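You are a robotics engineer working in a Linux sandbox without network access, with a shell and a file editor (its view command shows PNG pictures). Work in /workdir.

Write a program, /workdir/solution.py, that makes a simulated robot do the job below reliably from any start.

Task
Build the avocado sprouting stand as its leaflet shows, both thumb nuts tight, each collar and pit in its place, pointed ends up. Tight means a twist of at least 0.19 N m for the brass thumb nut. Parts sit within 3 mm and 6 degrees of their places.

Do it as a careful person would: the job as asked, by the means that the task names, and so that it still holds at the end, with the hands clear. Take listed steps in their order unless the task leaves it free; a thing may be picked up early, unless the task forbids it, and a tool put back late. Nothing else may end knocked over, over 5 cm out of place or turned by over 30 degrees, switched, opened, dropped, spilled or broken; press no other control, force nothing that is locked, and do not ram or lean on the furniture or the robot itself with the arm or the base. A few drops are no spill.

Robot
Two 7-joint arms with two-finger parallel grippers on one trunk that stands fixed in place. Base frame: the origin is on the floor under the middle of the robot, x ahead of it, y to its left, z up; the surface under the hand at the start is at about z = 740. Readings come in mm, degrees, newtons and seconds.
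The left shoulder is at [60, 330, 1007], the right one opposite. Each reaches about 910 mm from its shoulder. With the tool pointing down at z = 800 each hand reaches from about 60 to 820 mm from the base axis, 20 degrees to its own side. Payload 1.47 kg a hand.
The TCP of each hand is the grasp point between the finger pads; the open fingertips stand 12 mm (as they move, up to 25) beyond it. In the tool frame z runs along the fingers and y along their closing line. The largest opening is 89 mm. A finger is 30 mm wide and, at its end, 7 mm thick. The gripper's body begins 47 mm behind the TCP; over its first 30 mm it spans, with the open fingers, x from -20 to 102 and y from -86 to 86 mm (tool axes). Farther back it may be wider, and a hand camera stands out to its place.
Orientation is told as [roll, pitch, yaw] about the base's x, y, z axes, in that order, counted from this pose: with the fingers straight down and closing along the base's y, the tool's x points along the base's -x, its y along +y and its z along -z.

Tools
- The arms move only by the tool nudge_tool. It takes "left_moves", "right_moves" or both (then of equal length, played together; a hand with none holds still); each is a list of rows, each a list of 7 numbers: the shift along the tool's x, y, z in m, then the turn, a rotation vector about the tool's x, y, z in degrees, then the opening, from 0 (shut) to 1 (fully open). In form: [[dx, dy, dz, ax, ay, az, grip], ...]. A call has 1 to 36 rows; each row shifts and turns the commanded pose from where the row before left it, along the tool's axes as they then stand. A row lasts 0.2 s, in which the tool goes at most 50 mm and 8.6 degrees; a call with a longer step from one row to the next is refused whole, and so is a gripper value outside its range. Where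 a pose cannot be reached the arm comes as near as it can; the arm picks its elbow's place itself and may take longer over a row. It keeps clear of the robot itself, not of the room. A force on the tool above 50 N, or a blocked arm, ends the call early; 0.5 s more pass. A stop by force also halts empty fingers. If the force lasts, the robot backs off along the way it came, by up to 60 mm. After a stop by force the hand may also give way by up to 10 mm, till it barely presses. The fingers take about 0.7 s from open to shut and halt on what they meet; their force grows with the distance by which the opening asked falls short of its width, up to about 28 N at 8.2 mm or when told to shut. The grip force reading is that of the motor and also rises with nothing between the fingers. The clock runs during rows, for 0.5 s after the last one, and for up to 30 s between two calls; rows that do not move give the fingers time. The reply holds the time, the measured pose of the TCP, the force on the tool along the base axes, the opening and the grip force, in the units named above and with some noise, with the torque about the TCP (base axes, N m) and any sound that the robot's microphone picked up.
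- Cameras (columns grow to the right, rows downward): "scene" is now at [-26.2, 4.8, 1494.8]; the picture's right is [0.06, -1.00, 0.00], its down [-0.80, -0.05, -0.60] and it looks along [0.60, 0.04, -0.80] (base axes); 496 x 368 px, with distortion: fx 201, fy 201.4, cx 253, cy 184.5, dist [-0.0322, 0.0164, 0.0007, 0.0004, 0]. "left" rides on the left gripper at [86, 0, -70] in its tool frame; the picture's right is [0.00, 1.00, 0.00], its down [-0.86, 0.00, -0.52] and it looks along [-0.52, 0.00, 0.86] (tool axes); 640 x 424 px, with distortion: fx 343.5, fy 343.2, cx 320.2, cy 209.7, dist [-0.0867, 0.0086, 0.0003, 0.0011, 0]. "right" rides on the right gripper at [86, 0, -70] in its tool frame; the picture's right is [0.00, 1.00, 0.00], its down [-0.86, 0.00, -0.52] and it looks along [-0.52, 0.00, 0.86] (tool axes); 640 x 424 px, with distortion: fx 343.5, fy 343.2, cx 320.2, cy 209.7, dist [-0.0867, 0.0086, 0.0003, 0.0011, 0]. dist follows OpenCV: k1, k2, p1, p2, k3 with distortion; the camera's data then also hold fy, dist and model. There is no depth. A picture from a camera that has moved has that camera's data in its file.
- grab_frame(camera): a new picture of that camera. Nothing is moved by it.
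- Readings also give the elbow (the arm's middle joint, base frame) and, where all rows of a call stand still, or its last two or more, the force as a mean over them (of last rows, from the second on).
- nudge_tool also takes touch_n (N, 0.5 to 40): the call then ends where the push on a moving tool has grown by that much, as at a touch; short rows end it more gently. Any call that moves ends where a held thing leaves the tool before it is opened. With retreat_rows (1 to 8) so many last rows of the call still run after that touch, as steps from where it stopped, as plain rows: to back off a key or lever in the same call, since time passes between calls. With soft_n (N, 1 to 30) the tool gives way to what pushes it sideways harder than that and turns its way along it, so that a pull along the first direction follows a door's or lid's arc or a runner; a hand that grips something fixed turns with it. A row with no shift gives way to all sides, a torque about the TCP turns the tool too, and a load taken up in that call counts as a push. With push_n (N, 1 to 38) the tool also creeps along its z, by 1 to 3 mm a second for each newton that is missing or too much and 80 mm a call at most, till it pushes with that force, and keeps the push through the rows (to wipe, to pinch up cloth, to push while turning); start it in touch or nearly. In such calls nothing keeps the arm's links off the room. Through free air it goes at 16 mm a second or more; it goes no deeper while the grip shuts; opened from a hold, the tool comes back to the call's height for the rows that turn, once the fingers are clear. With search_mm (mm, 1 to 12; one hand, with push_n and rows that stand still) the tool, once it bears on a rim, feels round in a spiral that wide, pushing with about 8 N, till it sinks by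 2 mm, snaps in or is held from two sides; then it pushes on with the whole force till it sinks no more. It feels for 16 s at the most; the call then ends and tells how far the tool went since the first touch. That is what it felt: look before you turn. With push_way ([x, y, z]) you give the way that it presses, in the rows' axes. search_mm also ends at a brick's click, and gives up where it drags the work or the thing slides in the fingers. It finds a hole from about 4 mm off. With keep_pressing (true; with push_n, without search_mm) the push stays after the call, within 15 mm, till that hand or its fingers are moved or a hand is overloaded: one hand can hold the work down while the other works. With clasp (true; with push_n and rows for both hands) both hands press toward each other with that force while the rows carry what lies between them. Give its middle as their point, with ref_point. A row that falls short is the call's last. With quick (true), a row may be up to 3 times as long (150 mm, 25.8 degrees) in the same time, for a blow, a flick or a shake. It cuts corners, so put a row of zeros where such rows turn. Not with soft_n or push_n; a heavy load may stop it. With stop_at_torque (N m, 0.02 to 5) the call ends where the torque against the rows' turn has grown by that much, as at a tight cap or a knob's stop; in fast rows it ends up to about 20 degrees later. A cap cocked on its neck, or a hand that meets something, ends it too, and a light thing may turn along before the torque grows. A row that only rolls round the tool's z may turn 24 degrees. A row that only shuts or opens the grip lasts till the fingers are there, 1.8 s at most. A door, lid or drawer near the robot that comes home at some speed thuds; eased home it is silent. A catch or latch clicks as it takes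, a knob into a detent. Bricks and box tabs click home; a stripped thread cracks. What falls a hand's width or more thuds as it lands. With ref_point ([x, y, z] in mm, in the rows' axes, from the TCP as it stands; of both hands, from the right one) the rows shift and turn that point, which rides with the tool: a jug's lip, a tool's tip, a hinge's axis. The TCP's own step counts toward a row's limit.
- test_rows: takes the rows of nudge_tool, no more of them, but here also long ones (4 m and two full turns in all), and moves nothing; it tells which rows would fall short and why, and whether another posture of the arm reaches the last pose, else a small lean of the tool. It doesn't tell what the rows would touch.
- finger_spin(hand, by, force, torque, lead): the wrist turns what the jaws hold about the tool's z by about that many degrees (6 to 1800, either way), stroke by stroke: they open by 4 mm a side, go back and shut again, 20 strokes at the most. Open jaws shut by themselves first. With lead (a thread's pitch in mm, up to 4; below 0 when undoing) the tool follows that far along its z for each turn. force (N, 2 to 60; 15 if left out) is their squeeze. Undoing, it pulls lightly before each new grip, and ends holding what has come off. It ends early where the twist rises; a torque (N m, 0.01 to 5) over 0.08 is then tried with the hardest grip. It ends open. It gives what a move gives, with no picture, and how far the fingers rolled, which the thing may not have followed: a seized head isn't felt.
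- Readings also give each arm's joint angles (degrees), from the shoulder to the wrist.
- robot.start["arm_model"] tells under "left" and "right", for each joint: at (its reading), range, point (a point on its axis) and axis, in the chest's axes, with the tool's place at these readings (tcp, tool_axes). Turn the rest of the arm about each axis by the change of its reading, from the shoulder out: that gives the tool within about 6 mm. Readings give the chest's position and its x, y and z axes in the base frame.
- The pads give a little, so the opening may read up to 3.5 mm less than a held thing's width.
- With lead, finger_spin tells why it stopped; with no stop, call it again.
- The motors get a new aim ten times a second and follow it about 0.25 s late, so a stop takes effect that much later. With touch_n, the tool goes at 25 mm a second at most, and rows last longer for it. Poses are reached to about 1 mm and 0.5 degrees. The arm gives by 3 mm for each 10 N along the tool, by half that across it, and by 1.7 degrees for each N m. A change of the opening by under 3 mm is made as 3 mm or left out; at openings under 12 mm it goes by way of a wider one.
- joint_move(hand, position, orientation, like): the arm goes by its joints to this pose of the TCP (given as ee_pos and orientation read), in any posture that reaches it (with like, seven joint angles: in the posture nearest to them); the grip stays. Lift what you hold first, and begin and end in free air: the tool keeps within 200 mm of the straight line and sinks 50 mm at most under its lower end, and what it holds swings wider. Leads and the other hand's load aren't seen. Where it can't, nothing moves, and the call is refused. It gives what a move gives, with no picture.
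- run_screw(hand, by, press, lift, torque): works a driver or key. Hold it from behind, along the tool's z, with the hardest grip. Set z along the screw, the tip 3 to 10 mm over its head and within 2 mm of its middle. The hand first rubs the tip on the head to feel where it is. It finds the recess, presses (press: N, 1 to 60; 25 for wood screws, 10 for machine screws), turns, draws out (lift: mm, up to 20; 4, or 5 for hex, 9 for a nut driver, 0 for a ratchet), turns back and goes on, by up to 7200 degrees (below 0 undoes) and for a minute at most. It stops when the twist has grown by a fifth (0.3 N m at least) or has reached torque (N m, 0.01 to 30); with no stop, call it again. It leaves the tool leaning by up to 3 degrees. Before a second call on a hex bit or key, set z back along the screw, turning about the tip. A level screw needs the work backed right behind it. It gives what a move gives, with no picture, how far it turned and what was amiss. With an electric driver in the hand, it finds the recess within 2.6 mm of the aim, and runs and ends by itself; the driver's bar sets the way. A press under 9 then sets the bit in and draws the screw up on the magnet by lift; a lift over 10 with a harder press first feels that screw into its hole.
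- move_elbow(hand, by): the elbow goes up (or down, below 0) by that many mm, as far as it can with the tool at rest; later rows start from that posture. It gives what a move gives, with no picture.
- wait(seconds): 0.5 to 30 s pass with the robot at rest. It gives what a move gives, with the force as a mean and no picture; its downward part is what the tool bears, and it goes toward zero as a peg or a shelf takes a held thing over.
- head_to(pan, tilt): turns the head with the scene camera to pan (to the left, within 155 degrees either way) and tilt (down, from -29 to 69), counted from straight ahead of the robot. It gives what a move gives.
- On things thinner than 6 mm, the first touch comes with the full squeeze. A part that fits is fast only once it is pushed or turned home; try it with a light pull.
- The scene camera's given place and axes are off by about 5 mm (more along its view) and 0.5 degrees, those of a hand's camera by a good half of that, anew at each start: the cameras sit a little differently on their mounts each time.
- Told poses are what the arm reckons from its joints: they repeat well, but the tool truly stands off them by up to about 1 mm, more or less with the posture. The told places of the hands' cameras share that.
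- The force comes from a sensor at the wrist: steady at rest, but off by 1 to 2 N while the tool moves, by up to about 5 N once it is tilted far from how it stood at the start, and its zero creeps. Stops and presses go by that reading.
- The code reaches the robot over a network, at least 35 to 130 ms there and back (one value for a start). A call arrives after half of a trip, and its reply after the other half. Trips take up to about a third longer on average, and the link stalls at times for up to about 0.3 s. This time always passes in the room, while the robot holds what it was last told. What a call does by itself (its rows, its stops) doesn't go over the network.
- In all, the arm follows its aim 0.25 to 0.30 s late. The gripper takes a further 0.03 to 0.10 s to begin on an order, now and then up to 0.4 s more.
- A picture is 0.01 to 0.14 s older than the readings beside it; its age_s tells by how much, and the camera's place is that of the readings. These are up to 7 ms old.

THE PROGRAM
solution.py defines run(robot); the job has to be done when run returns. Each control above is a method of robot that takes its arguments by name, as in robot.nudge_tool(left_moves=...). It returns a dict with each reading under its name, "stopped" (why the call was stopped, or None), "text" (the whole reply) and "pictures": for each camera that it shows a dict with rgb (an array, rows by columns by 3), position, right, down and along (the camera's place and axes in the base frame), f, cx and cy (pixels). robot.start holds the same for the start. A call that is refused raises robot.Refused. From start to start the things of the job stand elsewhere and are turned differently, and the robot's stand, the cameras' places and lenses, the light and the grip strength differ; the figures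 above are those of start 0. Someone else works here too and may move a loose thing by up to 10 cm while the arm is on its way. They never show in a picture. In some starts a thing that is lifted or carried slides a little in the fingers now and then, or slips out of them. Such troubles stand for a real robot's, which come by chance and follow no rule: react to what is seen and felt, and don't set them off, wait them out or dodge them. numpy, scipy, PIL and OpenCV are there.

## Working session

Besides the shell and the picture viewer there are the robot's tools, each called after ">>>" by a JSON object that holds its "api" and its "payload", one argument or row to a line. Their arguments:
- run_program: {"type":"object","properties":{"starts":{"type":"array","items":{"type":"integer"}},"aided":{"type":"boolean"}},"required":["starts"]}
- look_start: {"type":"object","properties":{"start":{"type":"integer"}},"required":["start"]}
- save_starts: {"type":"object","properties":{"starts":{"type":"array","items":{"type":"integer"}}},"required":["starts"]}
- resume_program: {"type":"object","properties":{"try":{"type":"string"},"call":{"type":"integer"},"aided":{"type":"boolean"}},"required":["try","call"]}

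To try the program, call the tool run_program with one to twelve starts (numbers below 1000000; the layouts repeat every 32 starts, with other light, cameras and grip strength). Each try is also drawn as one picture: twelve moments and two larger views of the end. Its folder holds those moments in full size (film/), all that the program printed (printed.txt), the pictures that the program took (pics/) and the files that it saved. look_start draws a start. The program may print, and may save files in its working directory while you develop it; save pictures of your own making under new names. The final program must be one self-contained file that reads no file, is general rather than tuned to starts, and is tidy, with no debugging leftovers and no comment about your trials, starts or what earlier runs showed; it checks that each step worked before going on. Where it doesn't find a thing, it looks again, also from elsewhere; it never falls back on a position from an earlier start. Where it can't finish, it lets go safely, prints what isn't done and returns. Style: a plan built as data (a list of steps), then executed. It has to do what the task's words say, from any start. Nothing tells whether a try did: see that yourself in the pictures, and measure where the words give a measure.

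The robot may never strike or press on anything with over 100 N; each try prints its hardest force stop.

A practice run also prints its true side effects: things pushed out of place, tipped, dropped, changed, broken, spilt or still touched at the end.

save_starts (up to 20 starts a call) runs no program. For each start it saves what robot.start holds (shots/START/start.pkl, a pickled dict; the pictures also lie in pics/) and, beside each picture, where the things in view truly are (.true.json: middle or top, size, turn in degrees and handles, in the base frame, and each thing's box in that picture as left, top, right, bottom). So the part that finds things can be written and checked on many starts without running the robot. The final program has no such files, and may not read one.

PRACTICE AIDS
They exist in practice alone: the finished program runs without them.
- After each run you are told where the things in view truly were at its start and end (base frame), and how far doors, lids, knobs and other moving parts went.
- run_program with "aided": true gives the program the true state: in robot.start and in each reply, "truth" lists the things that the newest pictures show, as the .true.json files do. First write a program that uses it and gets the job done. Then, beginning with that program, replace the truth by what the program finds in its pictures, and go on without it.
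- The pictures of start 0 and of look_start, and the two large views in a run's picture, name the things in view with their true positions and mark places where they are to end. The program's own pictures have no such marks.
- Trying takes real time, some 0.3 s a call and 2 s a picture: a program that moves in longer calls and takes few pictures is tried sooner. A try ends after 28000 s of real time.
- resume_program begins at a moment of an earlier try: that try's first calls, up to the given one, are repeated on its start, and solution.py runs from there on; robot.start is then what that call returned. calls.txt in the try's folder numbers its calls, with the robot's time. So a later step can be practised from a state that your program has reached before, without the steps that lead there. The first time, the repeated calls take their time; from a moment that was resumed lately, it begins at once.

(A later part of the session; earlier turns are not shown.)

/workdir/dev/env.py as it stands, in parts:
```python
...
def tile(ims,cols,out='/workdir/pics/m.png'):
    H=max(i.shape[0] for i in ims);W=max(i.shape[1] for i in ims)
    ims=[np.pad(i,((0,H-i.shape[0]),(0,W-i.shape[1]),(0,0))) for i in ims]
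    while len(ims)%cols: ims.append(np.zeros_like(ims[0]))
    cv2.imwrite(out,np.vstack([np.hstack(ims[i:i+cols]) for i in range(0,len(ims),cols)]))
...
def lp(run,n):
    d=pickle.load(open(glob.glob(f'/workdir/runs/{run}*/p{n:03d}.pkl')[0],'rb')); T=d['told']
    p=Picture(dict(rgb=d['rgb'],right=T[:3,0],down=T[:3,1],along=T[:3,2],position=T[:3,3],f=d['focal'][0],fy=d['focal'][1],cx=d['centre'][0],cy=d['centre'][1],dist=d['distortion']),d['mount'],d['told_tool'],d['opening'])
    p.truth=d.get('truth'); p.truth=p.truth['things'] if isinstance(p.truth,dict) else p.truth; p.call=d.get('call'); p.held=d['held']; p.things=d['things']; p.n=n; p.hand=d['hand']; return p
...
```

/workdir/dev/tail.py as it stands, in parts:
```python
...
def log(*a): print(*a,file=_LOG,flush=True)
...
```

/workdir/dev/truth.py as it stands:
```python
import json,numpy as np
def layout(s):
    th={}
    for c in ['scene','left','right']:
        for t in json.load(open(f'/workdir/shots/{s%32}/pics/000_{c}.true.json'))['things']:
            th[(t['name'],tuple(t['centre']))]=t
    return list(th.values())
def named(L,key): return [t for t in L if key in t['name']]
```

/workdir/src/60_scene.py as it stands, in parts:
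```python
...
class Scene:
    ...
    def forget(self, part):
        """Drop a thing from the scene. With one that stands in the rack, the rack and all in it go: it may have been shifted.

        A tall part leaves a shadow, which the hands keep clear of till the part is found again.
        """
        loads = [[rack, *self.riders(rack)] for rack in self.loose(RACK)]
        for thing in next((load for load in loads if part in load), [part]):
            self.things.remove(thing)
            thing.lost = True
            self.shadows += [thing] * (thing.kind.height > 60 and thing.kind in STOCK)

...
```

>>> {"api": "run_program", "payload": {
  "starts": [166,169,174,175,176,177,178,179]
}}

```text
start 166: the program ran to its end; ended at 397 s after 135 calls; force stops 0; side effects: none; picture: runs/020_start166/film.png
truly, at the start (base frame, mm): sprouting stand base middle [642.0, -5.0, 751.0], turned -91.0 degrees; stand post middle [495.0, 268.0, 791.0], turned -110.0 degrees; stand post middle [476.0, 215.0, 791.0], turned -110.0 degrees; vase rail middle [398.0, 145.0, 744.0], turned -92.0 degrees; glass vase middle [624.0, 212.0, 790.0], turned 31.0 degrees; white pit collar middle [518.0, -229.0, 749.0], turned 59.0 degrees; bare avocado pit middle [740.0, -288.0, 809.0], turned -85.0 degrees; glass vase middle [691.0, 385.0, 790.0], turned -43.0 degrees; teal pit collar middle [644.0, -243.0, 749.0], turned -33.0 degrees; sprouted avocado pit middle [744.0, -347.0, 807.0], turned -85.0 degrees; glass vase middle [735.0, 105.0, 790.0], turned 158.0 degrees; yellow pit collar middle [501.0, -363.0, 749.0], turned 158.0 degrees; leafy avocado pit middle [724.0, -91.0, 757.0], turned -165.0 degrees; bamboo stake middle [747.0, -383.0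, 852.0], turned -85.0 degrees; brass thumb nut middle [781.0, 253.0, 748.0], turned 91.0 degrees; brass thumb nut middle [509.0, 395.0, 748.0], turned -96.0 degrees
truly, at the end (base frame, mm): sprouting stand base middle [642.0, -4.0, 751.0], turned -91.0 degrees; stand post middle [644.0, 126.0, 793.0], turned 177.0 degrees; stand post middle [640.0, -134.0, 793.0], turned 179.0 degrees; vase rail middle [642.0, -5.0, 824.0], turned -91.0 degrees; glass vase middle [624.0, 212.0, 790.0], turned 31.0 degrees; white pit collar middle [518.0, -229.0, 749.0], turned 59.0 degrees; bare avocado pit middle [740.0, -288.0, 809.0], turned -85.0 degrees; glass vase middle [691.0, 385.0, 790.0], turned -43.0 degrees; teal pit collar middle [644.0, -243.0, 749.0], turned -33.0 degrees; sprouted avocado pit middle [744.0, -347.0, 807.0], turned -85.0 degrees; glass vase middle [735.0, 105.0, 790.0], turned 158.0 degrees; yellow pit collar middle [501.0, -363.0, 749.0], turned 158.0 degrees; leafy avocado pit middle [724.0, -91.0, 757.0], turned -165.0 degrees; bamboo stake middle [747.0, -383.0, 852.0], turned -85.0 degrees; brass thumb nut middle [932.0, 371.0, 748.0], turned 95.0 degrees; brass thumb nut middle [644.0, 126.0, 837.0], turned -142.0 degrees
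~~~~~~~~~~~~~~~~~~~~~~
TypeError: can't multiply sequence by non-int of type 'numpy.bool'

start 169: the program ran to its end; ended at 236 s after 116 calls; force stops 0; side effects: none; picture: runs/020_start169/film.png
truly, at the start (base frame, mm): sprouting stand base middle [646.0, 40.0, 751.0], turned -90.0 degrees; stand post middle [469.0, 294.0, 791.0], turned -70.0 degrees; stand post middle [488.0, 242.0, 791.0], turned -70.0 degrees; vase rail middle [424.0, -16.0, 762.0], turned 165.0 degrees; glass vase middle [378.0, 265.0, 790.0], turned 177.0 degrees; white pit collar middle [481.0, -289.0, 749.0], turned -137.0 degrees; bare avocado pit middle [747.0, -236.0, 809.0], turned -90.0 degrees; glass vase middle [672.0, 264.0, 790.0], turned 50.0 degrees; teal pit collar middle [614.0, -165.0, 749.0], turned 2.0 degrees; sprouted avocado pit middle [747.0, -296.0, 807.0], turned -90.0 degrees; glass vase middle [739.0, 33.0, 790.0], turned 140.0 degrees; yellow pit collar middle [380.0, 45.0, 749.0], turned 118.0 degrees; leafy avocado pit middle [686.0, -237.0, 758.0], turned -161.0 degrees; bamboo stake middle [747.0, -332.0, 852.0], turned -90.0 degrees; brass thumb nut middle [562.0, 271.0, 748.0], turned -29.0 degrees; brass thumb nut middle [720.0, 354.0, 748.0], turned -77.0 degrees
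truly, at the end (base frame, mm): sprouting stand base middle [646.0, 40.0, 751.0], turned -90.0 degrees; stand post middle [646.0, -90.0, 793.0], turned -90.0 degrees; stand post middle [646.0, 170.0, 793.0], turned 0.0 degrees; vase rail middle [431.0, 0.0, 758.0], turned 179.0 degrees; glass vase middle [378.0, 265.0, 790.0], turned 177.0 degrees; white pit collar middle [481.0, -289.0, 749.0], turned -137.0 degrees; bare avocado pit middle [747.0, -236.0, 809.0], turned -90.0 degrees; glass vase middle [672.0, 264.0, 790.0], turned 50.0 degrees; teal pit collar middle [614.0, -165.0, 749.0], turned 2.0 degrees; sprouted avocado pit middle [747.0, -296.0, 807.0], turned -90.0 degrees; glass vase middle [739.0, 33.0, 790.0], turned 140.0 degrees; yellow pit collar middle [379.0, 45.0, 749.0], turned 118.0 degrees; leafy avocado pit middle [353.0, -175.0, 758.0], turned 177.0 degrees; bamboo stake middle [747.0, -332.0, 852.0], turned -90.0 degrees; brass thumb nut middle [562.0, 271.0, 748.0], turned -29.0 degrees; brass thumb nut middle [720.0, 354.0, 748.0], turned -77.0 degrees
~~~~~~~~~~~~~~~~~~~~~~
TypeError: can't multiply sequence by non-int of type 'numpy.bool'

start 174: the program ran to its end; ended at 246 s after 120 calls; force stops 0; side effects: none; picture: runs/020_start174/film.png
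truly, at the start (base frame, mm): sprouting stand base middle [634.0, -69.0, 751.0], turned -86.0 degrees; stand post middle [534.0, 189.0, 791.0], turned -77.0 degrees; stand post middle [547.0, 135.0, 791.0], turned -77.0 degrees; vase rail middle [440.0, -116.0, 755.0], turned -87.0 degrees; glass vase middle [733.0, -185.0, 790.0], turned 174.0 degrees; white pit collar middle [661.0, -420.0, 749.0], turned -103.0 degrees; bare avocado pit middle [745.0, -338.0, 809.0], turned -86.0 degrees; glass vase middle [375.0, 147.0, 790.0], turned -105.0 degrees; teal pit collar middle [424.0, -361.0, 749.0], turned 156.0 degrees; sprouted avocado pit middle [749.0, -398.0, 807.0], turned -86.0 degrees; glass vase middle [657.0, 328.0, 790.0], turned 60.0 degrees; yellow pit collar middle [569.0, -349.0, 749.0], turned 105.0 degrees; leafy avocado pit middle [696.0, -290.0, 757.0], turned -7.0 degrees; bamboo stake middle [751.0, -433.0, 852.0], turned -86.0 degrees; brass thumb nut middle [764.0, -89.0, 748.0], turned 52.0 degrees; brass thumb nut middle [687.0, 128.0, 748.0], turned -7.0 degrees
truly, at the end (base frame, mm): sprouting stand base middle [634.0, -69.0, 751.0], turned -87.0 degrees; stand post middle [642.0, -199.0, 793.0], turned -86.0 degrees; stand post middle [626.0, 60.0, 793.0], turned 3.0 degrees; vase rail middle [634.0, -70.0, 824.0], turned -87.0 degrees; glass vase middle [733.0, -185.0, 790.0], turned 174.0 degrees; white pit collar middle [661.0, -420.0, 749.0], turned -103.0 degrees; bare avocado pit middle [766.0, -373.0, 809.0], turned -86.0 degrees; glass vase middle [375.0, 147.0, 790.0], turned -105.0 degrees; teal pit collar middle [424.0, -361.0, 749.0], turned 156.0 degrees; sprouted avocado pit middle [769.0, -433.0, 807.0], turned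 -86.0 degrees; glass vase middle [657.0, 328.0, 790.0], turned 60.0 degrees; yellow pit collar middle [569.0, -349.0, 749.0], turned 105.0 degrees; leafy avocado pit middle [696.0, -290.0, 757.0], turned -7.0 degrees; bamboo stake middle [772.0, -469.0, 852.0], turned -86.0 degrees; brass thumb nut middle [764.0, -89.0, 748.0], turned 52.0 degrees; brass thumb nut middle [631.0, 128.0, 748.0], turned 1.0 degrees
~~~~~~~~~~~~~~~~~~~~~~
TypeError: can't multiply sequence by non-int of type 'numpy.bool'

start 175: the program ran to its end; ended at 304 s after 135 calls; force stops 0; side effects: none; picture: runs/020_start175/film.png
truly, at the start (base frame, mm): sprouting stand base middle [672.0, -27.0, 751.0], turned -96.0 degrees; stand post middle [577.0, 284.0, 791.0], turned -94.0 degrees; stand post middle [573.0, 228.0, 791.0], turned -94.0 degrees; vase rail middle [473.0, -25.0, 754.0], turned 68.0 degrees; glass vase middle [760.0, 299.0, 790.0], turned -161.0 degrees; white pit collar middle [631.0, -355.0, 749.0], turned 129.0 degrees; bare avocado pit middle [741.0, -285.0, 809.0], turned -90.0 degrees; glass vase middle [449.0, 222.0, 790.0], turned -104.0 degrees; teal pit collar middle [644.0, -258.0, 749.0], turned -84.0 degrees; sprouted avocado pit middle [741.0, -345.0, 807.0], turned -90.0 degrees; glass vase middle [692.0, 218.0, 790.0], turned -46.0 degrees; yellow pit collar middle [547.0, -236.0, 749.0], turned -81.0 degrees; leafy avocado pit middle [796.0, -282.0, 758.0], turned 175.0 degrees; bamboo stake middle [741.0, -380.0, 852.0], turned -90.0 degrees; brass thumb nut middle [497.0, 308.0, 748.0], turned -31.0 degrees; brass thumb nut middle [616.0, 342.0, 748.0], turned 100.0 degrees
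truly, at the end (base frame, mm): sprouting stand base middle [672.0, -27.0, 751.0], turned -96.0 degrees; stand post middle [659.0, -156.0, 793.0], turned -96.0 degrees; stand post middle [685.0, 102.0, 793.0], turned -6.0 degrees; vase rail middle [673.0, -27.0, 824.0], turned -96.0 degrees; glass vase middle [760.0, 299.0, 790.0], turned -161.0 degrees; white pit collar middle [631.0, -355.0, 749.0], turned 129.0 degrees; bare avocado pit middle [701.0, -285.0, 809.0], turned -90.0 degrees; glass vase middle [449.0, 222.0, 790.0], turned -104.0 degrees; teal pit collar middle [644.0, -258.0, 749.0], turned -84.0 degrees; sprouted avocado pit middle [702.0, -345.0, 807.0], turned -90.0 degrees; glass vase middle [692.0, 218.0, 790.0], turned -46.0 degrees; yellow pit collar middle [547.0, -236.0, 749.0], turned -81.0 degrees; leafy avocado pit middle [359.0, 23.0, 757.0], turned 179.0 degrees; bamboo stake middle [702.0, -381.0, 852.0], turned -90.0 degrees; brass thumb nut middle [497.0, 308.0, 748.0], turned -31.0 degrees; brass thumb nut middle [616.0, 342.0, 748.0], turned 100.0 degrees
Stopped because the right hand did not get to its pose (out of reach). Not done: the thumb nut at the NEW end, the thumb nut at the IN LEAF end, the vase at NEW, the vase at SPROUTED, the vase at IN LEAF, the white collar, the teal collar, the yellow collar, the bare pit, the sprouted pit, the leafy pit, the stake, the last check.

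start 176: the program ran to its end; ended at 337 s after 129 calls; force stops 0; side effects: none; picture: runs/020_start176/film.png
truly, at the start (base frame, mm): sprouting stand base middle [646.0, -110.0, 751.0], turned -90.0 degrees; stand post middle [412.0, 40.0, 791.0], turned -77.0 degrees; stand post middle [425.0, -15.0, 791.0], turned -77.0 degrees; vase rail middle [558.0, -135.0, 759.0], turned 89.0 degrees; glass vase middle [737.0, -26.0, 790.0], turned 47.0 degrees; white pit collar middle [522.0, -411.0, 749.0], turned 15.0 degrees; bare avocado pit middle [717.0, -385.0, 809.0], turned -86.0 degrees; glass vase middle [625.0, 86.0, 790.0], turned 86.0 degrees; teal pit collar middle [615.0, -367.0, 749.0], turned 16.0 degrees; sprouted avocado pit middle [721.0, -445.0, 807.0], turned -86.0 degrees; glass vase middle [706.0, 110.0, 790.0], turned -169.0 degrees; yellow pit collar middle [345.0, -210.0, 749.0], turned -169.0 degrees; leafy avocado pit middle [817.0, -417.0, 755.0], turned -154.0 degrees; bamboo stake middle [723.0, -481.0, 852.0], turned -86.0 degrees; brass thumb nut middle [338.0, 173.0, 748.0], turned 102.0 degrees; brass thumb nut middle [638.0, 175.0, 748.0], turned -150.0 degrees
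truly, at the end (base frame, mm): sprouting stand base middle [662.0, -112.0, 751.0], turned -89.0 degrees; stand post middle [665.0, -242.0, 793.0], turned -89.0 degrees; stand post middle [659.0, 18.0, 793.0], turned -89.0 degrees; vase rail middle [662.0, -112.0, 825.0], turned -89.0 degrees; glass vase middle [737.0, -26.0, 790.0], turned 47.0 degrees; white pit collar middle [522.0, -411.0, 749.0], turned 15.0 degrees; bare avocado pit middle [717.0, -385.0, 809.0], turned -86.0 degrees; glass vase middle [625.0, 86.0, 790.0], turned 86.0 degrees; teal pit collar middle [615.0, -367.0, 749.0], turned 16.0 degrees; sprouted avocado pit middle [721.0, -445.0, 807.0], turned -86.0 degrees; glass vase middle [706.0, 110.0, 790.0], turned -169.0 degrees; yellow pit collar middle [345.0, -210.0, 749.0], turned -169.0 degrees; leafy avocado pit middle [817.0, -417.0, 755.0], turned -154.0 degrees; bamboo stake middle [723.0, -481.0, 852.0], turned -86.0 degrees; brass thumb nut middle [659.0, 18.0, 840.0], turned -52.0 degrees; brass thumb nut middle [638.0, 175.0, 748.0], turned -150.0 degrees
~~~~~~~~~~~~~~~~~~~~~~
TypeError: can't multiply sequence by non-int of type 'numpy.bool'

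start 177: the program ran to its end; ended at 1061 s after 410 calls; force stops 0; side effects: none; picture: runs/020_start177/film.png
truly, at the start (base frame, mm): sprouting stand base middle [625.0, -55.0, 751.0], turned -90.0 degrees; stand post middle [513.0, 199.0, 791.0], turned -108.0 degrees; stand post middle [496.0, 146.0, 791.0], turned -108.0 degrees; vase rail middle [409.0, -132.0, 748.0], turned 60.0 degrees; glass vase middle [421.0, 176.0, 790.0], turned 148.0 degrees; white pit collar middle [621.0, -414.0, 749.0], turned -91.0 degrees; bare avocado pit middle [739.0, -352.0, 809.0], turned -93.0 degrees; glass vase middle [729.0, 304.0, 790.0], turned -22.0 degrees; teal pit collar middle [628.0, -288.0, 749.0], turned 62.0 degrees; sprouted avocado pit middle [735.0, -412.0, 807.0], turned -93.0 degrees; glass vase middle [716.0, 60.0, 790.0], turned -10.0 degrees; yellow pit collar middle [466.0, -361.0, 749.0], turned -126.0 degrees; leafy avocado pit middle [720.0, -79.0, 755.0], turned -174.0 degrees; bamboo stake middle [733.0, -447.0, 852.0], turned -93.0 degrees; brass thumb nut middle [603.0, 285.0, 748.0], turned 65.0 degrees; brass thumb nut middle [683.0, 137.0, 748.0], turned 174.0 degrees
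truly, at the end (base frame, mm): sprouting stand base middle [624.0, -55.0, 751.0], turned -90.0 degrees; stand post middle [624.0, 75.0, 793.0], turned 178.0 degrees; stand post middle [624.0, -185.0, 793.0], turned -92.0 degrees; vase rail middle [624.0, -54.0, 824.0], turned -90.0 degrees; glass vase middle [625.0, 23.0, 806.0], turned 118.0 degrees; white pit collar middle [625.0, 24.0, 857.0], turned -2.0 degrees; bare avocado pit middle [625.0, 24.0, 874.0], turned -93.0 degrees; glass vase middle [624.0, -54.0, 806.0], turned -67.0 degrees; teal pit collar middle [625.0, -54.0, 857.0], turned 77.0 degrees; sprouted avocado pit middle [625.0, -54.0, 871.0], turned -3.0 degrees; glass vase middle [625.0, -133.0, 806.0], turned -55.0 degrees; yellow pit collar middle [624.0, -133.0, 857.0], turned -81.0 degrees; leafy avocado pit middle [624.0, -131.0, 893.0], turned 112.0 degrees; bamboo stake middle [646.0, -94.0, 846.0], turned -19.0 degrees; brass thumb nut middle [624.0, 75.0, 837.0], turned 34.0 degrees; brass thumb nut middle [624.0, -185.0, 837.0], turned 28.0 degrees
The stand is built.

start 178: the program ran to its end; ended at 759 s after 238 calls; force stops 0; side effects: none; picture: runs/020_start178/film.png
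truly, at the start (base frame, mm): sprouting stand base middle [653.0, -33.0, 751.0], turned 86.0 degrees; stand post middle [574.0, 257.0, 791.0], turned -86.0 degrees; stand post middle [578.0, 202.0, 791.0], turned -86.0 degrees; vase rail middle [513.0, -292.0, 762.0], turned 97.0 degrees; glass vase middle [679.0, 214.0, 790.0], turned -45.0 degrees; white pit collar middle [527.0, -387.0, 749.0], turned 175.0 degrees; bare avocado pit middle [728.0, -337.0, 809.0], turned -88.0 degrees; glass vase middle [751.0, -26.0, 790.0], turned 111.0 degrees; teal pit collar middle [496.0, -293.0, 749.0], turned 127.0 degrees; sprouted avocado pit middle [731.0, -397.0, 807.0], turned -88.0 degrees; glass vase middle [384.0, 48.0, 790.0], turned -72.0 degrees; yellow pit collar middle [814.0, -396.0, 749.0], turned 39.0 degrees; leafy avocado pit middle [640.0, -326.0, 755.0], turned -174.0 degrees; bamboo stake middle [732.0, -432.0, 852.0], turned -88.0 degrees; brass thumb nut middle [451.0, 100.0, 748.0], turned -31.0 degrees; brass thumb nut middle [453.0, -18.0, 748.0], turned 119.0 degrees
truly, at the end (base frame, mm): sprouting stand base middle [652.0, -33.0, 751.0], turned 86.0 degrees; stand post middle [661.0, 96.0, 793.0], turned -97.0 degrees; stand post middle [643.0, -163.0, 793.0], turned 174.0 degrees; vase rail middle [652.0, -33.0, 824.0], turned 86.0 degrees; glass vase middle [653.0, -33.0, 806.0], turned -65.0 degrees; white pit collar middle [527.0, -387.0, 749.0], turned 175.0 degrees; bare avocado pit middle [728.0, -337.0, 809.0], turned -88.0 degrees; glass vase middle [657.0, 45.0, 806.0], turned 137.0 degrees; teal pit collar middle [496.0, -293.0, 749.0], turned 127.0 degrees; sprouted avocado pit middle [731.0, -397.0, 807.0], turned -88.0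 degrees; glass vase middle [647.0, -110.0, 806.0], turned -60.0 degrees; yellow pit collar middle [814.0, -396.0, 749.0], turned 39.0 degrees; leafy avocado pit middle [640.0, -326.0, 755.0], turned -174.0 degrees; bamboo stake middle [732.0, -432.0, 852.0], turned -88.0 degrees; brass thumb nut middle [661.0, 96.0, 837.0], turned -94.0 degrees; brass thumb nut middle [643.0, -163.0, 837.0], turned 117.0 degrees
~~~~~~~~~~~~~~~~~~~~~~
TypeError: can't multiply sequence by non-int of type 'numpy.bool'

start 179: the program ran to its end; ended at 1060 s after 410 calls; force stops 0; side effects: none; picture: runs/020_start179/film.png
truly, at the start (base frame, mm): sprouting stand base middle [637.0, -4.0, 751.0], turned -89.0 degrees; stand post middle [568.0, 285.0, 791.0], turned -83.0 degrees; stand post middle [575.0, 229.0, 791.0], turned -83.0 degrees; vase rail middle [452.0, -181.0, 744.0], turned -76.0 degrees; glass vase middle [438.0, 227.0, 790.0], turned -79.0 degrees; white pit collar middle [740.0, -69.0, 749.0], turned -152.0 degrees; bare avocado pit middle [732.0, -299.0, 809.0], turned -89.0 degrees; glass vase middle [380.0, 18.0, 790.0], turned 123.0 degrees; teal pit collar middle [827.0, -387.0, 749.0], turned 151.0 degrees; sprouted avocado pit middle [733.0, -359.0, 807.0], turned -89.0 degrees; glass vase middle [655.0, 196.0, 790.0], turned -148.0 degrees; yellow pit collar middle [637.0, -257.0, 749.0], turned -122.0 degrees; leafy avocado pit middle [838.0, -272.0, 755.0], turned -36.0 degrees; bamboo stake middle [734.0, -395.0, 852.0], turned -89.0 degrees; brass thumb nut middle [642.0, 397.0, 748.0], turned 104.0 degrees; brass thumb nut middle [548.0, 438.0, 748.0], turned 97.0 degrees
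truly, at the end (base frame, mm): sprouting stand base middle [636.0, -3.0, 751.0], turned -90.0 degrees; stand post middle [636.0, -133.0, 793.0], turned -93.0 degrees; stand post middle [636.0, 127.0, 793.0], turned -92.0 degrees; vase rail middle [636.0, -3.0, 824.0], turned -90.0 degrees; glass vase middle [636.0, 74.0, 806.0], turned -124.0 degrees; white pit collar middle [636.0, 75.0, 857.0], turned -153.0 degrees; bare avocado pit middle [636.0, 75.0, 874.0], turned -103.0 degrees; glass vase middle [635.0, -4.0, 806.0], turned 124.0 degrees; teal pit collar middle [635.0, -3.0, 857.0], turned -103.0 degrees; sprouted avocado pit middle [635.0, -3.0, 871.0], turned 1.0 degrees; glass vase middle [636.0, -82.0, 806.0], turned 167.0 degrees; yellow pit collar middle [636.0, -81.0, 857.0], turned -92.0 degrees; leafy avocado pit middle [637.0, -80.0, 893.0], turned 84.0 degrees; bamboo stake middle [656.0, -42.0, 846.0], turned -148.0 degrees; brass thumb nut middle [636.0, -133.0, 837.0], turned 13.0 degrees; brass thumb nut middle [636.0, 127.0, 837.0], turned 50.0 degrees
The stand is built.
```

```bash
cd /workdir && sed -i 's/self.shadows += \[thing\] \* (thing.kind.height > 60 and thing.kind in STOCK)/if thing.kind.height > 60 and thing.kind in STOCK:\n                self.shadows.append(thing)/' src/60_scene.py && for s in 166 169 174 176 178; do echo "=== $s"; awk '/^Traceback/{exit} {print}' runs/020_start$s/log.txt | tac | awk '{print} /MOVE/{exit}' | tac | cut -c1-185 | tail -n 22; done
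```

```text
=== 166
  MOVE NUT [781.1 252.7 739.8] left final=False to [360.   0. 740.] cost 28 [-180.   10.    0.] c2 [135.  10.   0.] c1
  #122 t376 l nudge_ n12  p[ 413.4  329.9 1046.6] a[179.8  30.9  -0.2] F[0.7 1.  0.1] w46.0  q[ 59 -69 -39 150 -57  70  44]
  #123 t379 l joint_ n0  p[ 412.7  328.8 1045.8] a[179.8  31.    0. ] F[0.7 1.1 0.1] w46.0  
  #124 t383 l nudge_ n16  p[780.6 254.5 825.5] a[-179.8   10.1    0. ] F[ 0.   0.4 -0.2] w46.0  q[ 4 53  4 64 -5 53  9]
    study NUT p[37] ag1.76 at[781.  252.7 739.8] d[-0.1 -0.  -0. ] r[ 0. -0. -0.]
  #126 t384 l nudge_ n1  p[780.3 253.8 811. ] a[-179.8   10.1    0. ] F[ 0.1  0.7 -0.1] w46.0  
  #127 t386 l nudge_ n1 {'touch_n': 6} p[781.  253.5 770.1] a[-179.8   10.1    0. ] F[0.1 0.5 0. ] w46.0  
    study NUT p[38] ag1.65 at[780.8 252.6 739.8] d[-0.2 -0.1  0. ] r[0. 0. 0.]
  #129 t388 l nudge_ n2  p[781.1 253.3 770.5] a[-179.8   10.1    0. ] F[0.3 0.2 0.2] w24.0  
    hold p39 (1.5, 0.05, 0.05) ag0.95 [ 0.1 -0.  -0.   0.  -0.   0. ]
    hold p39 (4, 5, 6) ag0.98 [ 0.7 -0.  -0.8  0.  -0.1  0. ]
    hold p39 (0.05, 5, 3) ag0.98 [ 0.   0.   0.   0.  -0.7 -0. ]
  #131 t389 l nudge_ n1  p[780.4 253.8 779.9] a[-179.8   10.1    0. ] F[ 0.3  0.5 -0.6] w24.0  
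  #132 t391 l nudge_ n18  p[710.  210.8 891.8] a[172.5   9.9   0. ] F[ 0.2  0.8 -0.1] w14.0 STOP row 6: the held thing left the tool q[ 6 34  6 86 -5 51  6]
  #133 t393 l nudge_ n3  p[709.8 210.7 946.6] a[172.5   9.9   0. ] F[ 0.3  0.5 -0.5] w14.0  
  #134 t397 l nudge_ n15  p[ 341.1  469.5 1069.9] a[-160.1   15.1    0.1] F[ 0.4  0.6 -0.1] w14.0  q[-13 -46 -10 142  -8  69   0]
=== 169
  MOVE RAIL [424.5 -15.3 757.2] right final=True to [646.5  40.4 820. ] cost 6 [166.   4. -14.] c2 [-90.  -0.  -0.] c4
  #104 t216 l nudge_ n21  p[ 340.3  469.6 1071.3] a[-160.    14.9    0.3] F[-0.3  0.4 -0.2] w41.9  q[ 17 -54 -28 140 -28  77  20]
  #105 t221 r nudge_ n18  p[423.2 -20.4 834.2] a[165.3   4.1 -14.2] F[-0.6 -0.5  0.1] w81.9  q[-23  14  61 138 -16  22  64]
    study RAIL p[34] ag1.92 at[424.4 -14.7 758.1] d[-0.1  0.6  0.9] r[-0.  -0.2 -0.1]
  #107 t222 r nudge_ n1  p[422.8 -19.4 820. ] a[165.3   4.1 -14.1] F[-0.1  0.   0. ] w81.9  
  #108 t225 r nudge_ n1 {'touch_n': 6} p[422.1 -19.6 779.9] a[165.3   4.1 -14.2] F[-0.4 -0.3  0. ] w81.9  
    study RAIL p[35] ag1.82 at[424.4 -14.6 757.9] d[-0.   0.1 -0.2] r[-0.1 -0.  -0. ]
  #110 t226 r nudge_ n2  p[422.1 -19.6 779.9] a[165.4   4.1 -14.1] F[-0.4 -0.5  0.3] w60.0  
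    hold p36 (1.5, 0.05, 0.05) ag0.89 [-0.3  0.  -0.1  0.  -0.   0. ]
    hold p36 (4, 5, 6) ag0.92 [-0.2  0.  -0.3  0.  -0.1 -0. ]
    hold p36 (0.05, 5, 3) ag0.89 [ 0.   0.  -0.1  0.  -0.  -0. ]
  #112 t228 r nudge_ n2  p[421.3 -19.5 793.5] a[165.3   4.1 -14.1] F[-0.5 -0.2 -0.7] w60.0  
  #113 t229 r nudge_ n16  p[437.3 -13.5 872.9] a[176.6   3.8 -12.7] F[-0.3 -0.2 -0.3] w49.9 STOP row 4: the held thing left the tool q[-31  14  70 131 -12  33  49]
  #114 t231 r nudge_ n3  p[436.5 -12.9 927.7] a[176.5   3.9 -12.7] F[-0.5  0.  -0.5] w49.9  
  #115 t236 r nudge_ n16  p[ 340.2 -469.4 1069.8] a[159.8  14.9  -0.1] F[-0.5 -0.3 -0.1] w49.9  q[-128   75  142  137  -50   99   43]
=== 174
  MOVE NUT [686.6 127.3 739.9] left final=True to [625.8  59.2 829. ] cost 6 [180.  -0.  -0.] c1 [153.  -0.   0.] c5
  #110 t227 r nudge_ n21  p[ 338.9 -469.7 1071. ] a[159.9  15.1  -0. ] F[0.2 0.3 0.2] w82.4  q[-52 -48  16 141  18  72 -23]
  #111 t232 l nudge_ n18  p[686.6 126.4 824.1] a[-179.8    0.1    0.2] F[-0.4 -0.2  0.3] w46.1  q[ 30  47 -18  74  15  61  10]
    study NUT p[38] ag1.54 at[686.  127.7 739.9] d[-0.5  0.4  0. ] r[-0.  0.  0.]
  #113 t234 l nudge_ n1  p[686.  127.4 807.5] a[-179.7   -0.     0.2] F[-0.4  0.   0.3] w46.1  
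  #114 t236 l nudge_ n1 {'touch_n': 6} p[686.  127.4 767.7] a[179.8   0.1  -0.3] F[-0.1 -0.2  0.5] w46.1  
    study NUT p[39] ag0.21 at[684.5 127.2 739.9] d[-1.6 -0.5  0. ] r[-0.  0.  0.]
  #116 t238 l nudge_ n2  p[686.1 127.5 767.9] a[179.8   0.1  -0.3] F[-0.2 -0.1  0.3] w14.1  
  #117 t239 l nudge_ n2  p[686.1 127.5 767.9] a[179.8   0.1  -0.3] F[-0.2 -0.1  0.3] w46.1  
  #118 t241 l nudge_ n3  p[686.2 127.4 823. ] a[179.8   0.2  -0.3] F[-0.4 -0.1  0.5] w46.1  
  #119 t246 l nudge_ n18  p[ 340.3  470.1 1069.6] a[-160.    15.     0.1] F[0.  0.1 0.2] w46.1  q[ 15 -54 -28 141 -27  76  19]
=== 176
  MOVE NUT [822.5 653.9 740. ] left final=False to [480. 160. 740.] cost 46 [-150.   30.   -0.] c13 [165.  30.  -0.] c6
  #126 t332 l nudge_ n25  p[821.3 653.4 830.3] a[-150.2   30.2    0.3] F[-2.4 -0.5  2.7] w47.3  q[-16  69 -15  44  13  38   4]
    study NUT p[42] ag0.49 at[825.1 650.3 740. ] d[ 2.7 -3.6 -0. ] r[ 0. -0. -0.]
  #128 t337 l nudge_ n18  p[ 341.4  469.  1069.9] a[-160.    14.9   -0.1] F[-0.2  0.2 -0.6] w46.1  q[ -5 -48 -15 142 -13  70   6]
=== 178
  MOVE white [809.4 610.4 770. ] left final=True to [ 646.7 -111.4  848. ] cost 65 [116. -42. -33.] c31 [96. 55.  0.] c23
  #234 t748 r nudge_ n18  p[ 339.4 -471.1 1069.4] a[160.1  15.2  -0.1] F[ 0.3  0.2 -0.4] w88.7  q[ 29 -61 -34 140 -36  82  28]
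  #235 t753 l nudge_ n20  p[806.8 589.  840.4] a[116.2 -42.1 -32.8] F[-1.2 -1.7  1.8] w77.9  q[  2  72 -27  44 -32  54 -50]
    study white p[74] ag0.25 at[810.3 610.8 770. ] d[0.9 0.4 0.1] r[-0.1  0.  -0.4]
  #237 t758 l nudge_ n20  p[ 339.5  471.  1069.7] a[-160.1   15.2   -0. ] F[-0.2 -1.4  0. ] w77.9  q[  3 -50 -21 141 -19  72  11]
```

```bash
cd /workdir && awk '/^STEP 3/,0' runs/020_start175/log.txt | cut -c1-190 | head -30
```

```text
STEP 3 the thumb nut at the NEW end t292.3 cpu 74
  MOVE NUT [496.5 306.6 739.8] left final=True to [685.8 103.1 829. ] cost 7 [180.   0.   0.] c0 [159.  -0.   0.] c7
  #128 t295 r nudge_ n19  p[ 632.6  -48.9 1037.5] a[84.  -0.3  0. ] F[-0.6  0.  -0.1] w82.5  q[176 -61 -90  50 -67 108 145]
TROUBLE the right hand did not get to its pose (out of reach)
  MOVE NUT [496.5 306.6 739.8] left final=True to [685.8 103.1 829. ] cost 7 [180.   0.   0.] c0 [159.  -0.   0.] c7
  #129 t296 r nudge_ n15  p[ 630.7  -51.8 1048. ] a[83.4 -0.8  0.1] F[-0.6  0.   0.2] w82.5  q[176 -60 -90  48 -66 109 145]
TROUBLE the right hand did not get to its pose (out of reach)
  MOVE NUT [496.5 306.6 739.8] left final=True to [685.8 103.1 829. ] cost 7 [180.   0.   0.] c0 [159.  -0.   0.] c7
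  #130 t297 r nudge_ n15  p[ 629.6  -53.7 1055. ] a[83.5 -0.8 -0.4] F[-0.4 -0.2  0.1] w82.5  q[175 -60 -90  49 -66 109 145]
TROUBLE the right hand did not get to its pose (out of reach)
  MOVE NUT [496.5 306.6 739.8] left final=True to [685.8 103.1 829. ] cost 7 [180.   0.   0.] c0 [159.  -0.   0.] c7
  #131 t298 r nudge_ n15  p[ 628.7  -54.8 1058.3] a[83.5 -0.9 -0.4] F[-0.3 -0.2 -0.2] w82.5  q[175 -59 -90  49 -66 109 145]
TROUBLE the right hand did not get to its pose (out of reach)
  MOVE NUT [496.5 306.6 739.8] left final=True to [685.8 103.1 829. ] cost 7 [180.   0.   0.] c0 [159.  -0.   0.] c7
  #132 t299 r nudge_ n15  p[ 628.7  -54.8 1060.8] a[83.5 -0.9 -0.5] F[-0.2  0.  -0.2] w82.5  q[176 -58 -93  48 -63 108 144]
TROUBLE the right hand did not get to its pose (out of reach)
  MOVE NUT [496.5 306.6 739.8] left final=True to [685.8 103.1 829. ] cost 7 [180.   0.   0.] c0 [159.  -0.   0.] c7
  #133 t300 r nudge_ n15  p[ 628.1  -55.1 1064.5] a[83.5 -0.9 -0.4] F[-0.4  0.1 -0.2] w82.5  q[176 -58 -93  47 -63 109 144]
TROUBLE the right hand did not get to its pose (out of reach)
TROUBLE the right hand did not get to its pose (out of reach)
  #134 t304 r nudge_ n15  p[ 338.5 -470.2 1064. ] a[159.9  15.2  -0.4] F[-0.4  0.   0. ] w82.5  q[ 84 -98 -30 134 -64 129  61]
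TROUBLE the right hand did not get to its pose (out of reach)
END t304 cpu 75 pics 44
```

```bash
cd /workdir && awk '/^STEP 1/,/^STEP 3/' runs/020_start175/log.txt | grep -E "q\[|MOVE|joint" | cut -c1-170; cat > /tmp/t6.py <<'E'
import glob,re,numpy as np
for f in sorted(glob.glob('/workdir/runs/019_*/log.txt')+glob.glob('/workdir/runs/02*/log.txt')):
    Q=np.array([list(map(int,m.split())) for m in re.findall(r'q\[([-\d ]+)\]',open(f).read())])
    print(f.split('/')[3],len(Q),'max',np.abs(Q).max(0),'n>150',(np.abs(Q[:,[0,2,4]])>150).any(1).sum(),'n>100',(np.abs(Q[:,[0,2,4]])>100).any(1).sum())
E
python /tmp/t6.py
```

```text
  MOVE POST [576.3 283.6 744.7] left final=True to [ 658.3 -156.2  747. ] cost 9 [178.  20.  -0.] c3 [174.  20.   0.] c6
  #97 t243 l nudge_ n9  p[571.2 284.2 873.2] a[178.   19.9  -0.1] F[ 0.9  0.2 -0.4] w42.0  q[ 42   7 -36 135   6  20  -1]
  #105 t253 l nudge_ n14  p[ 653.  -155.7  849.6] a[174.2  20.2   0.2] F[0.5 0.4 0.1] w19.9  q[ 54  60 -24  53  10  52  34]
  #108 t258 l nudge_ n13 {'touch_n': 10} p[ 653.1 -155.6  822.6] a[174.2  20.1   0.3] F[0.4 1.2 5.2] w19.9  q[ 54  62 -23  54  11  50  34]
  MOVE RAIL [472.8 -25.2 749.4] right final=True to [671.5 -26.7 820. ] cost 11 [-112.    3.   -2.] c5 [84.  0.  0.] c6
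  #112 t267 l nudge_ n21  p[ 338.9  466.6 1074.5] a[-160.    15.1   -0.5] F[ 1.   0.2 -0.1] w42.0  q[ 37 -64 -35 138 -40  88  34]
  #113 t272 r nudge_ n18  p[473.1 -27.4 826.3] a[-111.9    3.2   -2.5] F[-0.4 -0.1  0.1] w82.1  q[ 150  -49 -106  115  -52   59    1]
  #121 t284 r nudge_ n25  p[597.1 -26.  873. ] a[84.4 -0.5  0.2] F[-0.4  0.5 -0.9] w60.0  q[ 173  -45 -128   85  -37   68  146]
  #124 t290 r nudge_ n15 {'touch_n': 3} p[672.9 -26.5 843.8] a[84.4 -0.2  0.1] F[-0.7  0.   0.3] w60.0 STOP row 14: touch q[175 -80 -93  56 -79  93 147]
019_start131 145 max [124  79 142 165  74 102 150] n>150 0 n>100 2
019_start135 136 max [154  81 162 162  53  99 146] n>150 2 n>100 3
019_start140 122 max [143  81 159 154 133  98 147] n>150 2 n>100 21
019_start141 254 max [161  75 162 155  70  99 147] n>150 6 n>100 18
019_start155 174 max [143  74 151 163 135 103 150] n>150 1 n>100 7
019_start158 222 max [175  79 163 162  74 104 148] n>150 3 n>100 9
020_start166 41 max [159  69 120 152  61  98 147] n>150 3 n>100 11
020_start169 36 max [128  75 162 160  58  99 148] n>150 1 n>100 2
020_start174 34 max [126  68 163 142  54  97 146] n>150 1 n>100 1
020_start175 44 max [176  98 163 152  79 129 147] n>150 9 n>100 13
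020_start176 37 max [152  70 163 158  63  97 146] n>150 2 n>100 4
020_start177 106 max [176  82 162 151 162  98 161] n>150 3 n>100 14
020_start178 71 max [155  81 158 161  62  97 147] n>150 1 n>100 2
020_start179 112 max [167  72 153 155 148 105 147] n>150 2 n>100 9
```

```bash
cd /workdir && grep -v "ag0.00" runs/020_start176/log.txt | grep -E "STOCK|MOVE|STEP|SITS|LOWER|finger|TROUBLE|EXAM|meas" | cut -c1-420 | head -40; echo; grep -E "STOCK|EXAM|TROUBLE" runs/020_start178/log.txt | cut -c1-420
```

```text
STOCK [('LEAFLET', 808, -48, 740), ('BASE', 645, -111, 740), ('RAIL', 556, -136, 754), ('POST', 412, 39, 745), ('POST', 424, -15, 745), ('HOLDER', 418, 12, 740), ('RACK', 717, -396, 741), ('bare', 716, -386, 788), ('sprouted', 720, -446, 788), ('STAKE', 722, -481, 752), ('leafy', 834, -454, 760), ('white', 521, -413, 741), ('teal', 614, -369, 740), ('yellow', 343, -211, 740), ('NUT', 337, 172, 740), ('NUT', 822, 654,
STEP 0 the post at the NEW end t73.0 cpu 17
  MOVE BASE [ 645.3 -110.5  740. ] right final=False to [ 665.3 -110.5  740. ] cost 47 [-90.  15.  -0.] c25 [-90.  15.  -0.] c4
    meas BASE p[17] ag0.98 at[ 644.4 -110.1  740. ] d[-0.   0.2  0. ] r[-0. -0.  0.]
    meas BASE p[18] ag0.99 at[ 645.2 -110.6  740. ] d[-0.   0.2  0. ] r[ 0. -0. -0.]
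    meas BASE p[19] ag0.99 at[ 664.2 -110.7  740.1] d[-0.   0.2  0. ] r[-0.  0. -0.]
  NO MOVE
STEP 0 the post at the NEW end t105.5 cpu 19
  MOVE POST [424.3 -15.2 744.8] left final=True to [664.2  19.3 747. ] cost 3 [102.  -0.   0.] c1 [90.  0. -0.] c3
    meas BASE p[23] ag1.00 at[ 663.7 -110.1  740.1] d[-0.4  0.6  0. ] r[ 0.   0.  -0.1]
LOWER POST True pecks 0 [ 0.1 -0.  -0.5] tilt 0.2
    meas BASE p[24] ag1.00 at[ 663.5 -111.1  740.1] d[-0.2 -1.  -0. ] r[-0.  0.  0.]
SITS POST True 1 [-0.1 -0.7 -0. ] tilt 0.0 [ 0. -0.] 
STEP 1 the post at the IN LEAF end t138.2 cpu 20
  MOVE POST [411.8  39.4 744.8] right final=True to [ 663.4 -241.1  747.1] cost 1 [-167.   -0.    0.] c1 [180.   0.   0.] c1
    meas BASE p[28] ag0.93 at[ 663.6 -110.8  740.1] d[ 0.1  0.3 -0. ] r[ 0.  -0.   0.1]
LOWER POST True pecks 0 [-0.2 -0.1 -0.5] tilt 0.2
    meas BASE p[29] ag0.95 at[ 664.4 -111.7  740.1] d[ 0.8 -0.9 -0. ] r[-0.   0.  -0.1]
SITS POST True 1 [ 0.6 -0.  -0. ] tilt 0.0 [ 0. -0.] 
STEP 2 the rail t164.7 cpu 21
  MOVE RAIL [ 555.9 -135.6  754.2] right final=True to [ 664.4 -111.7  820.1] cost 12 [89. -2. 18.] c10 [-90.  -0.  -0.] c2
    meas BASE p[33] ag1.00 at[ 663.5 -110.5  740.1] d[-0.9  1.2  0. ] r[-0.  -0.   0.1]
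LOWER RAIL True pecks 0 [ 0.  -0.3 -0.1] tilt 0.1
    meas STAND p[34] ag0.76 at[ 663.3 -111.3  740.1] d[-0.2 -0.7  0. ] r[-0.  -0.  -0.1]
SITS RAIL True 1 [-0.   0.1  0. ] tilt 0.0 [0. 0.] 
STEP 3 the thumb nut at the NEW end t194.7 cpu 23
  MOVE NUT [337.5 172.3 739.9] left final=True to [663.2  18.8 829. ] cost 6 [150.   0.  -0.] c0 [150.   0.   0.] c6
    meas STAND p[38] ag0.60 at[ 663.4 -110.6  740.1] d[0.2 0.7 0. ] r[ 0.  -0.  -0.2]
LOWER NUT True pecks 0 [ 0.6 -0.3  1.1] tilt 0.5
  #115 t278 l finger n0 {'by': 1800, 'force': 25, 'torque': 0.25, 'lead': 1.0} p[665.7  14.5 868.2] a[-10.6   5.7   2.3] F[-0.3  0.1 -0.1] w36.0  
time_s: 277.6 | left_ee_pos: [665.4, 13.8, 867.9] | left_orientation: [2.3, 5.7, -10.5] | left_ft_force: [-0.3, 0.1, -0.1] | left_mean force: [-0.31, 0.46, -0.11] | left_moment: [-0.02, -0.05, 0.02] | left_gripper_width: 36.0 | left_grasp_force: 0.1 | left_joint angles: [20.4, 63.4, 22.3, 36.5, -19.9, 88.5, -157.1] | left_elbow: [318.9, 212.2, 1095.0] | right_ee_pos: [340.5, -469.5, 1070.5] | right_orientation: [0.0,
       fingers rolled: 1060.0 | strokes: 7 M [-0.02, -0.05, 0.02]
  #116 t305 l finger n0 {'by': 1800, 'force': 25, 'torque': 0.25, 'lead': 1.0} p[664.8  12.5 872.8] a[169.4  -5.6  -2.4] F[ 0.3 -0.3  2.2] w0.0 STOP the grip shut on nothing 
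       fingers rolled: 180.0 | strokes: 2 | stopped: the grip shut on nothing M [-0.05, -0.05, 0.01]
TROUBLE the nut does not get tight
EXAMINED NUT True [632.9 180.4 751.7] [ 0.6 -0.8 -0. ] 
  MOVE NUT [822.5 653.9 740. ] left final=False to [480. 160. 740.] cost 46 [-150.   30.   -0.] c13 [165.  30.  -0.] c6
    self.shadows += [thing] * (thing.kind.height > 60 and thing.kind in STOCK)

STOCK [('LEAFLET', 806, -62, 740), ('BASE', 653, -33, 740), ('RAIL', 513, -293, 759), ('POST', 574, 257, 745), ('POST', 577, 202, 744), ('HOLDER', 576, 230, 740), ('RACK', 729, -347, 741), ('bare', 729, -337, 788), ('sprouted', 731, -397, 788), ('STAKE', 732, -432, 752), ('leafy', 645, -366, 758), ('teal', 497, -293, 740), ('yellow', 815, -397, 740), ('NUT', 453, -18, 740), ('NUT', 451, 99, 740), ('REST', 532, -76, 7
STOCK [('LEAFLET', 806, -62, 740), ('BASE', 653, -33, 740), ('RAIL', 513, -293, 759), ('POST', 574, 257, 745), ('POST', 577, 202, 744), ('HOLDER', 576, 230, 740), ('RACK', 729, -347, 741), ('bare', 729, -337, 788), ('sprouted', 731, -397, 788), ('STAKE', 732, -432, 752), ('leafy', 645, -366, 758), ('teal', 497, -293, 740), ('yellow', 815, -397, 740), ('NUT', 453, -18, 740), ('NUT', 451, 99, 740), ('REST', 532, -76, 7
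EXAMINED white True [809.4 610.4 770. ] [ 0.3 -0.9 -0.2] 
    self.shadows += [thing] * (thing.kind.height > 60 and thing.kind in STOCK)
```

```bash
cd /workdir && sed -n '/^STEP 3/,/^TROUBLE/p' runs/020_start176/log.txt | cut -c1-1200 | tail -n 16 | cut -c1-900; python - <<'E'
exec(open('/workdir/dev/env.py').read())
ims=[lp('020_start176',2).rgb,lp('020_start176',42).rgb,lp('020_start178',72).rgb,lp('020_start178',74).rgb]
tile([i[:,:,::-1] for i in ims],2)
E
```

```text
    hold p38 (0.05, 5, 3) ag0.99 [ 0.  -0.   0.1  0.  -0.4 -0. ]
    hold p38 (4, 5, 6) ag0.99 [ 0.2 -0.  -0.1  0.  -0.3 -0. ]
    meas STAND p[38] ag0.60 at[ 663.4 -110.6  740.1] d[0.2 0.7 0. ] r[ 0.  -0.  -0.2]
    home [665.4  18.5 863.1]
  #113 t214 l nudge_ n2  p[665.6  18.  873. ] a[149.8  -6.3   0.1] F[-0.1  0.3 -0.2] w23.5  
  #114 t216 l nudge_ n8 {'touch_n': 4} p[665.9  18.3 864.2] a[149.9  -6.    0.1] F[-0.4  0.1  0.4] w23.5 STOP row 8: touch q[ 22  61  15  40 -13  86   2]
LOWER NUT True pecks 0 [ 0.6 -0.3  1.1] tilt 0.5
  #115 t278 l finger n0 {'by': 1800, 'force': 25, 'torque': 0.25, 'lead': 1.0} p[665.7  14.5 868.2] a[-10.6   5.7   2.3] F[-0.3  0.1 -0.1] w36.0  
time_s: 277.6 | left_ee_pos: [665.4, 13.8, 867.9] | left_orientation: [2.3, 5.7, -10.5] | left_ft_force: [-0.3, 0.1, -0.1] | left_mean force: [-0.31, 0.46, -0.11] | left_moment: [-0.02, -0.05, 0.02] | left_gripper_width: 36.0 | left_grasp_force: 0.1 | left_joint angles: [20.4, 63.4, 22.3, 36.5, -19.9, 88.5, -157.1] | left_elbow: [318.9, 212.2, 1095.0] | right_ee_pos: [340.5, -469.5, 1070.5] | right_orientation: [0.0, 14.9, 160.2] | right_ft_force: [0.2, -0.2, 0.0] | right_mean force: [0.22, -0.26, -0.02] | right_moment: [0.03, 0.04, -0.01] | right_gripper_width: 82.3 | right_grasp_force: 0.1 | right_joint angles: [-151.5, 59.7,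 146.7, 139.1, -35.2, 82.0, 27.4] | right_elbow: [-129.1, -464.9, 1192.9] | chest position: [0.1, -0.0, 1007.1] | chest axes: [[1.0, 0.0, 0.0], [0.0, 1.0, 0.0], [0.0, 0.0, 1.0]] | head pan, tilt: [-16.1, 53.3] | fingers rolled: 1060.0 | strokes: 7 ['stopped', 'text
       fingers rolled: 1060.0 | strokes: 7 M [-0.02, -0.05, 0.02]
  #116 t305 l finger n0 {'by': 1800, 'force': 25, 'torque': 0.25, 'lead': 1.0} p[664.8  12.5 872.8] a[169.4  -5.6  -2.4] F[ 0.3 -0.3  2.2] w0.0 STOP the grip shut on nothing 
       fingers rolled: 180.0 | strokes: 2 | stopped: the grip shut on nothing M [-0.05, -0.05, 0.01]
  #117 t306 l nudge_ n2  p[665.2  13.5 872.6] a[169.5  -5.6  -2.5] F[-0.1  0.1 -0.2] w49.7  
  #118 t308 l nudge_ n3  p[654.3  17.8 926.4] a[169.5  -5.6  -2.5] F[-0.2  0.2 -0.1] w49.7  
  #119 t310 l nudge_ n4  p[654.3  18.1 926.3] a[154.1  -6.1  -0.9] F[-0.1  0.5 -0.3] w49.7  
TROUBLE the nut does not get tight
```

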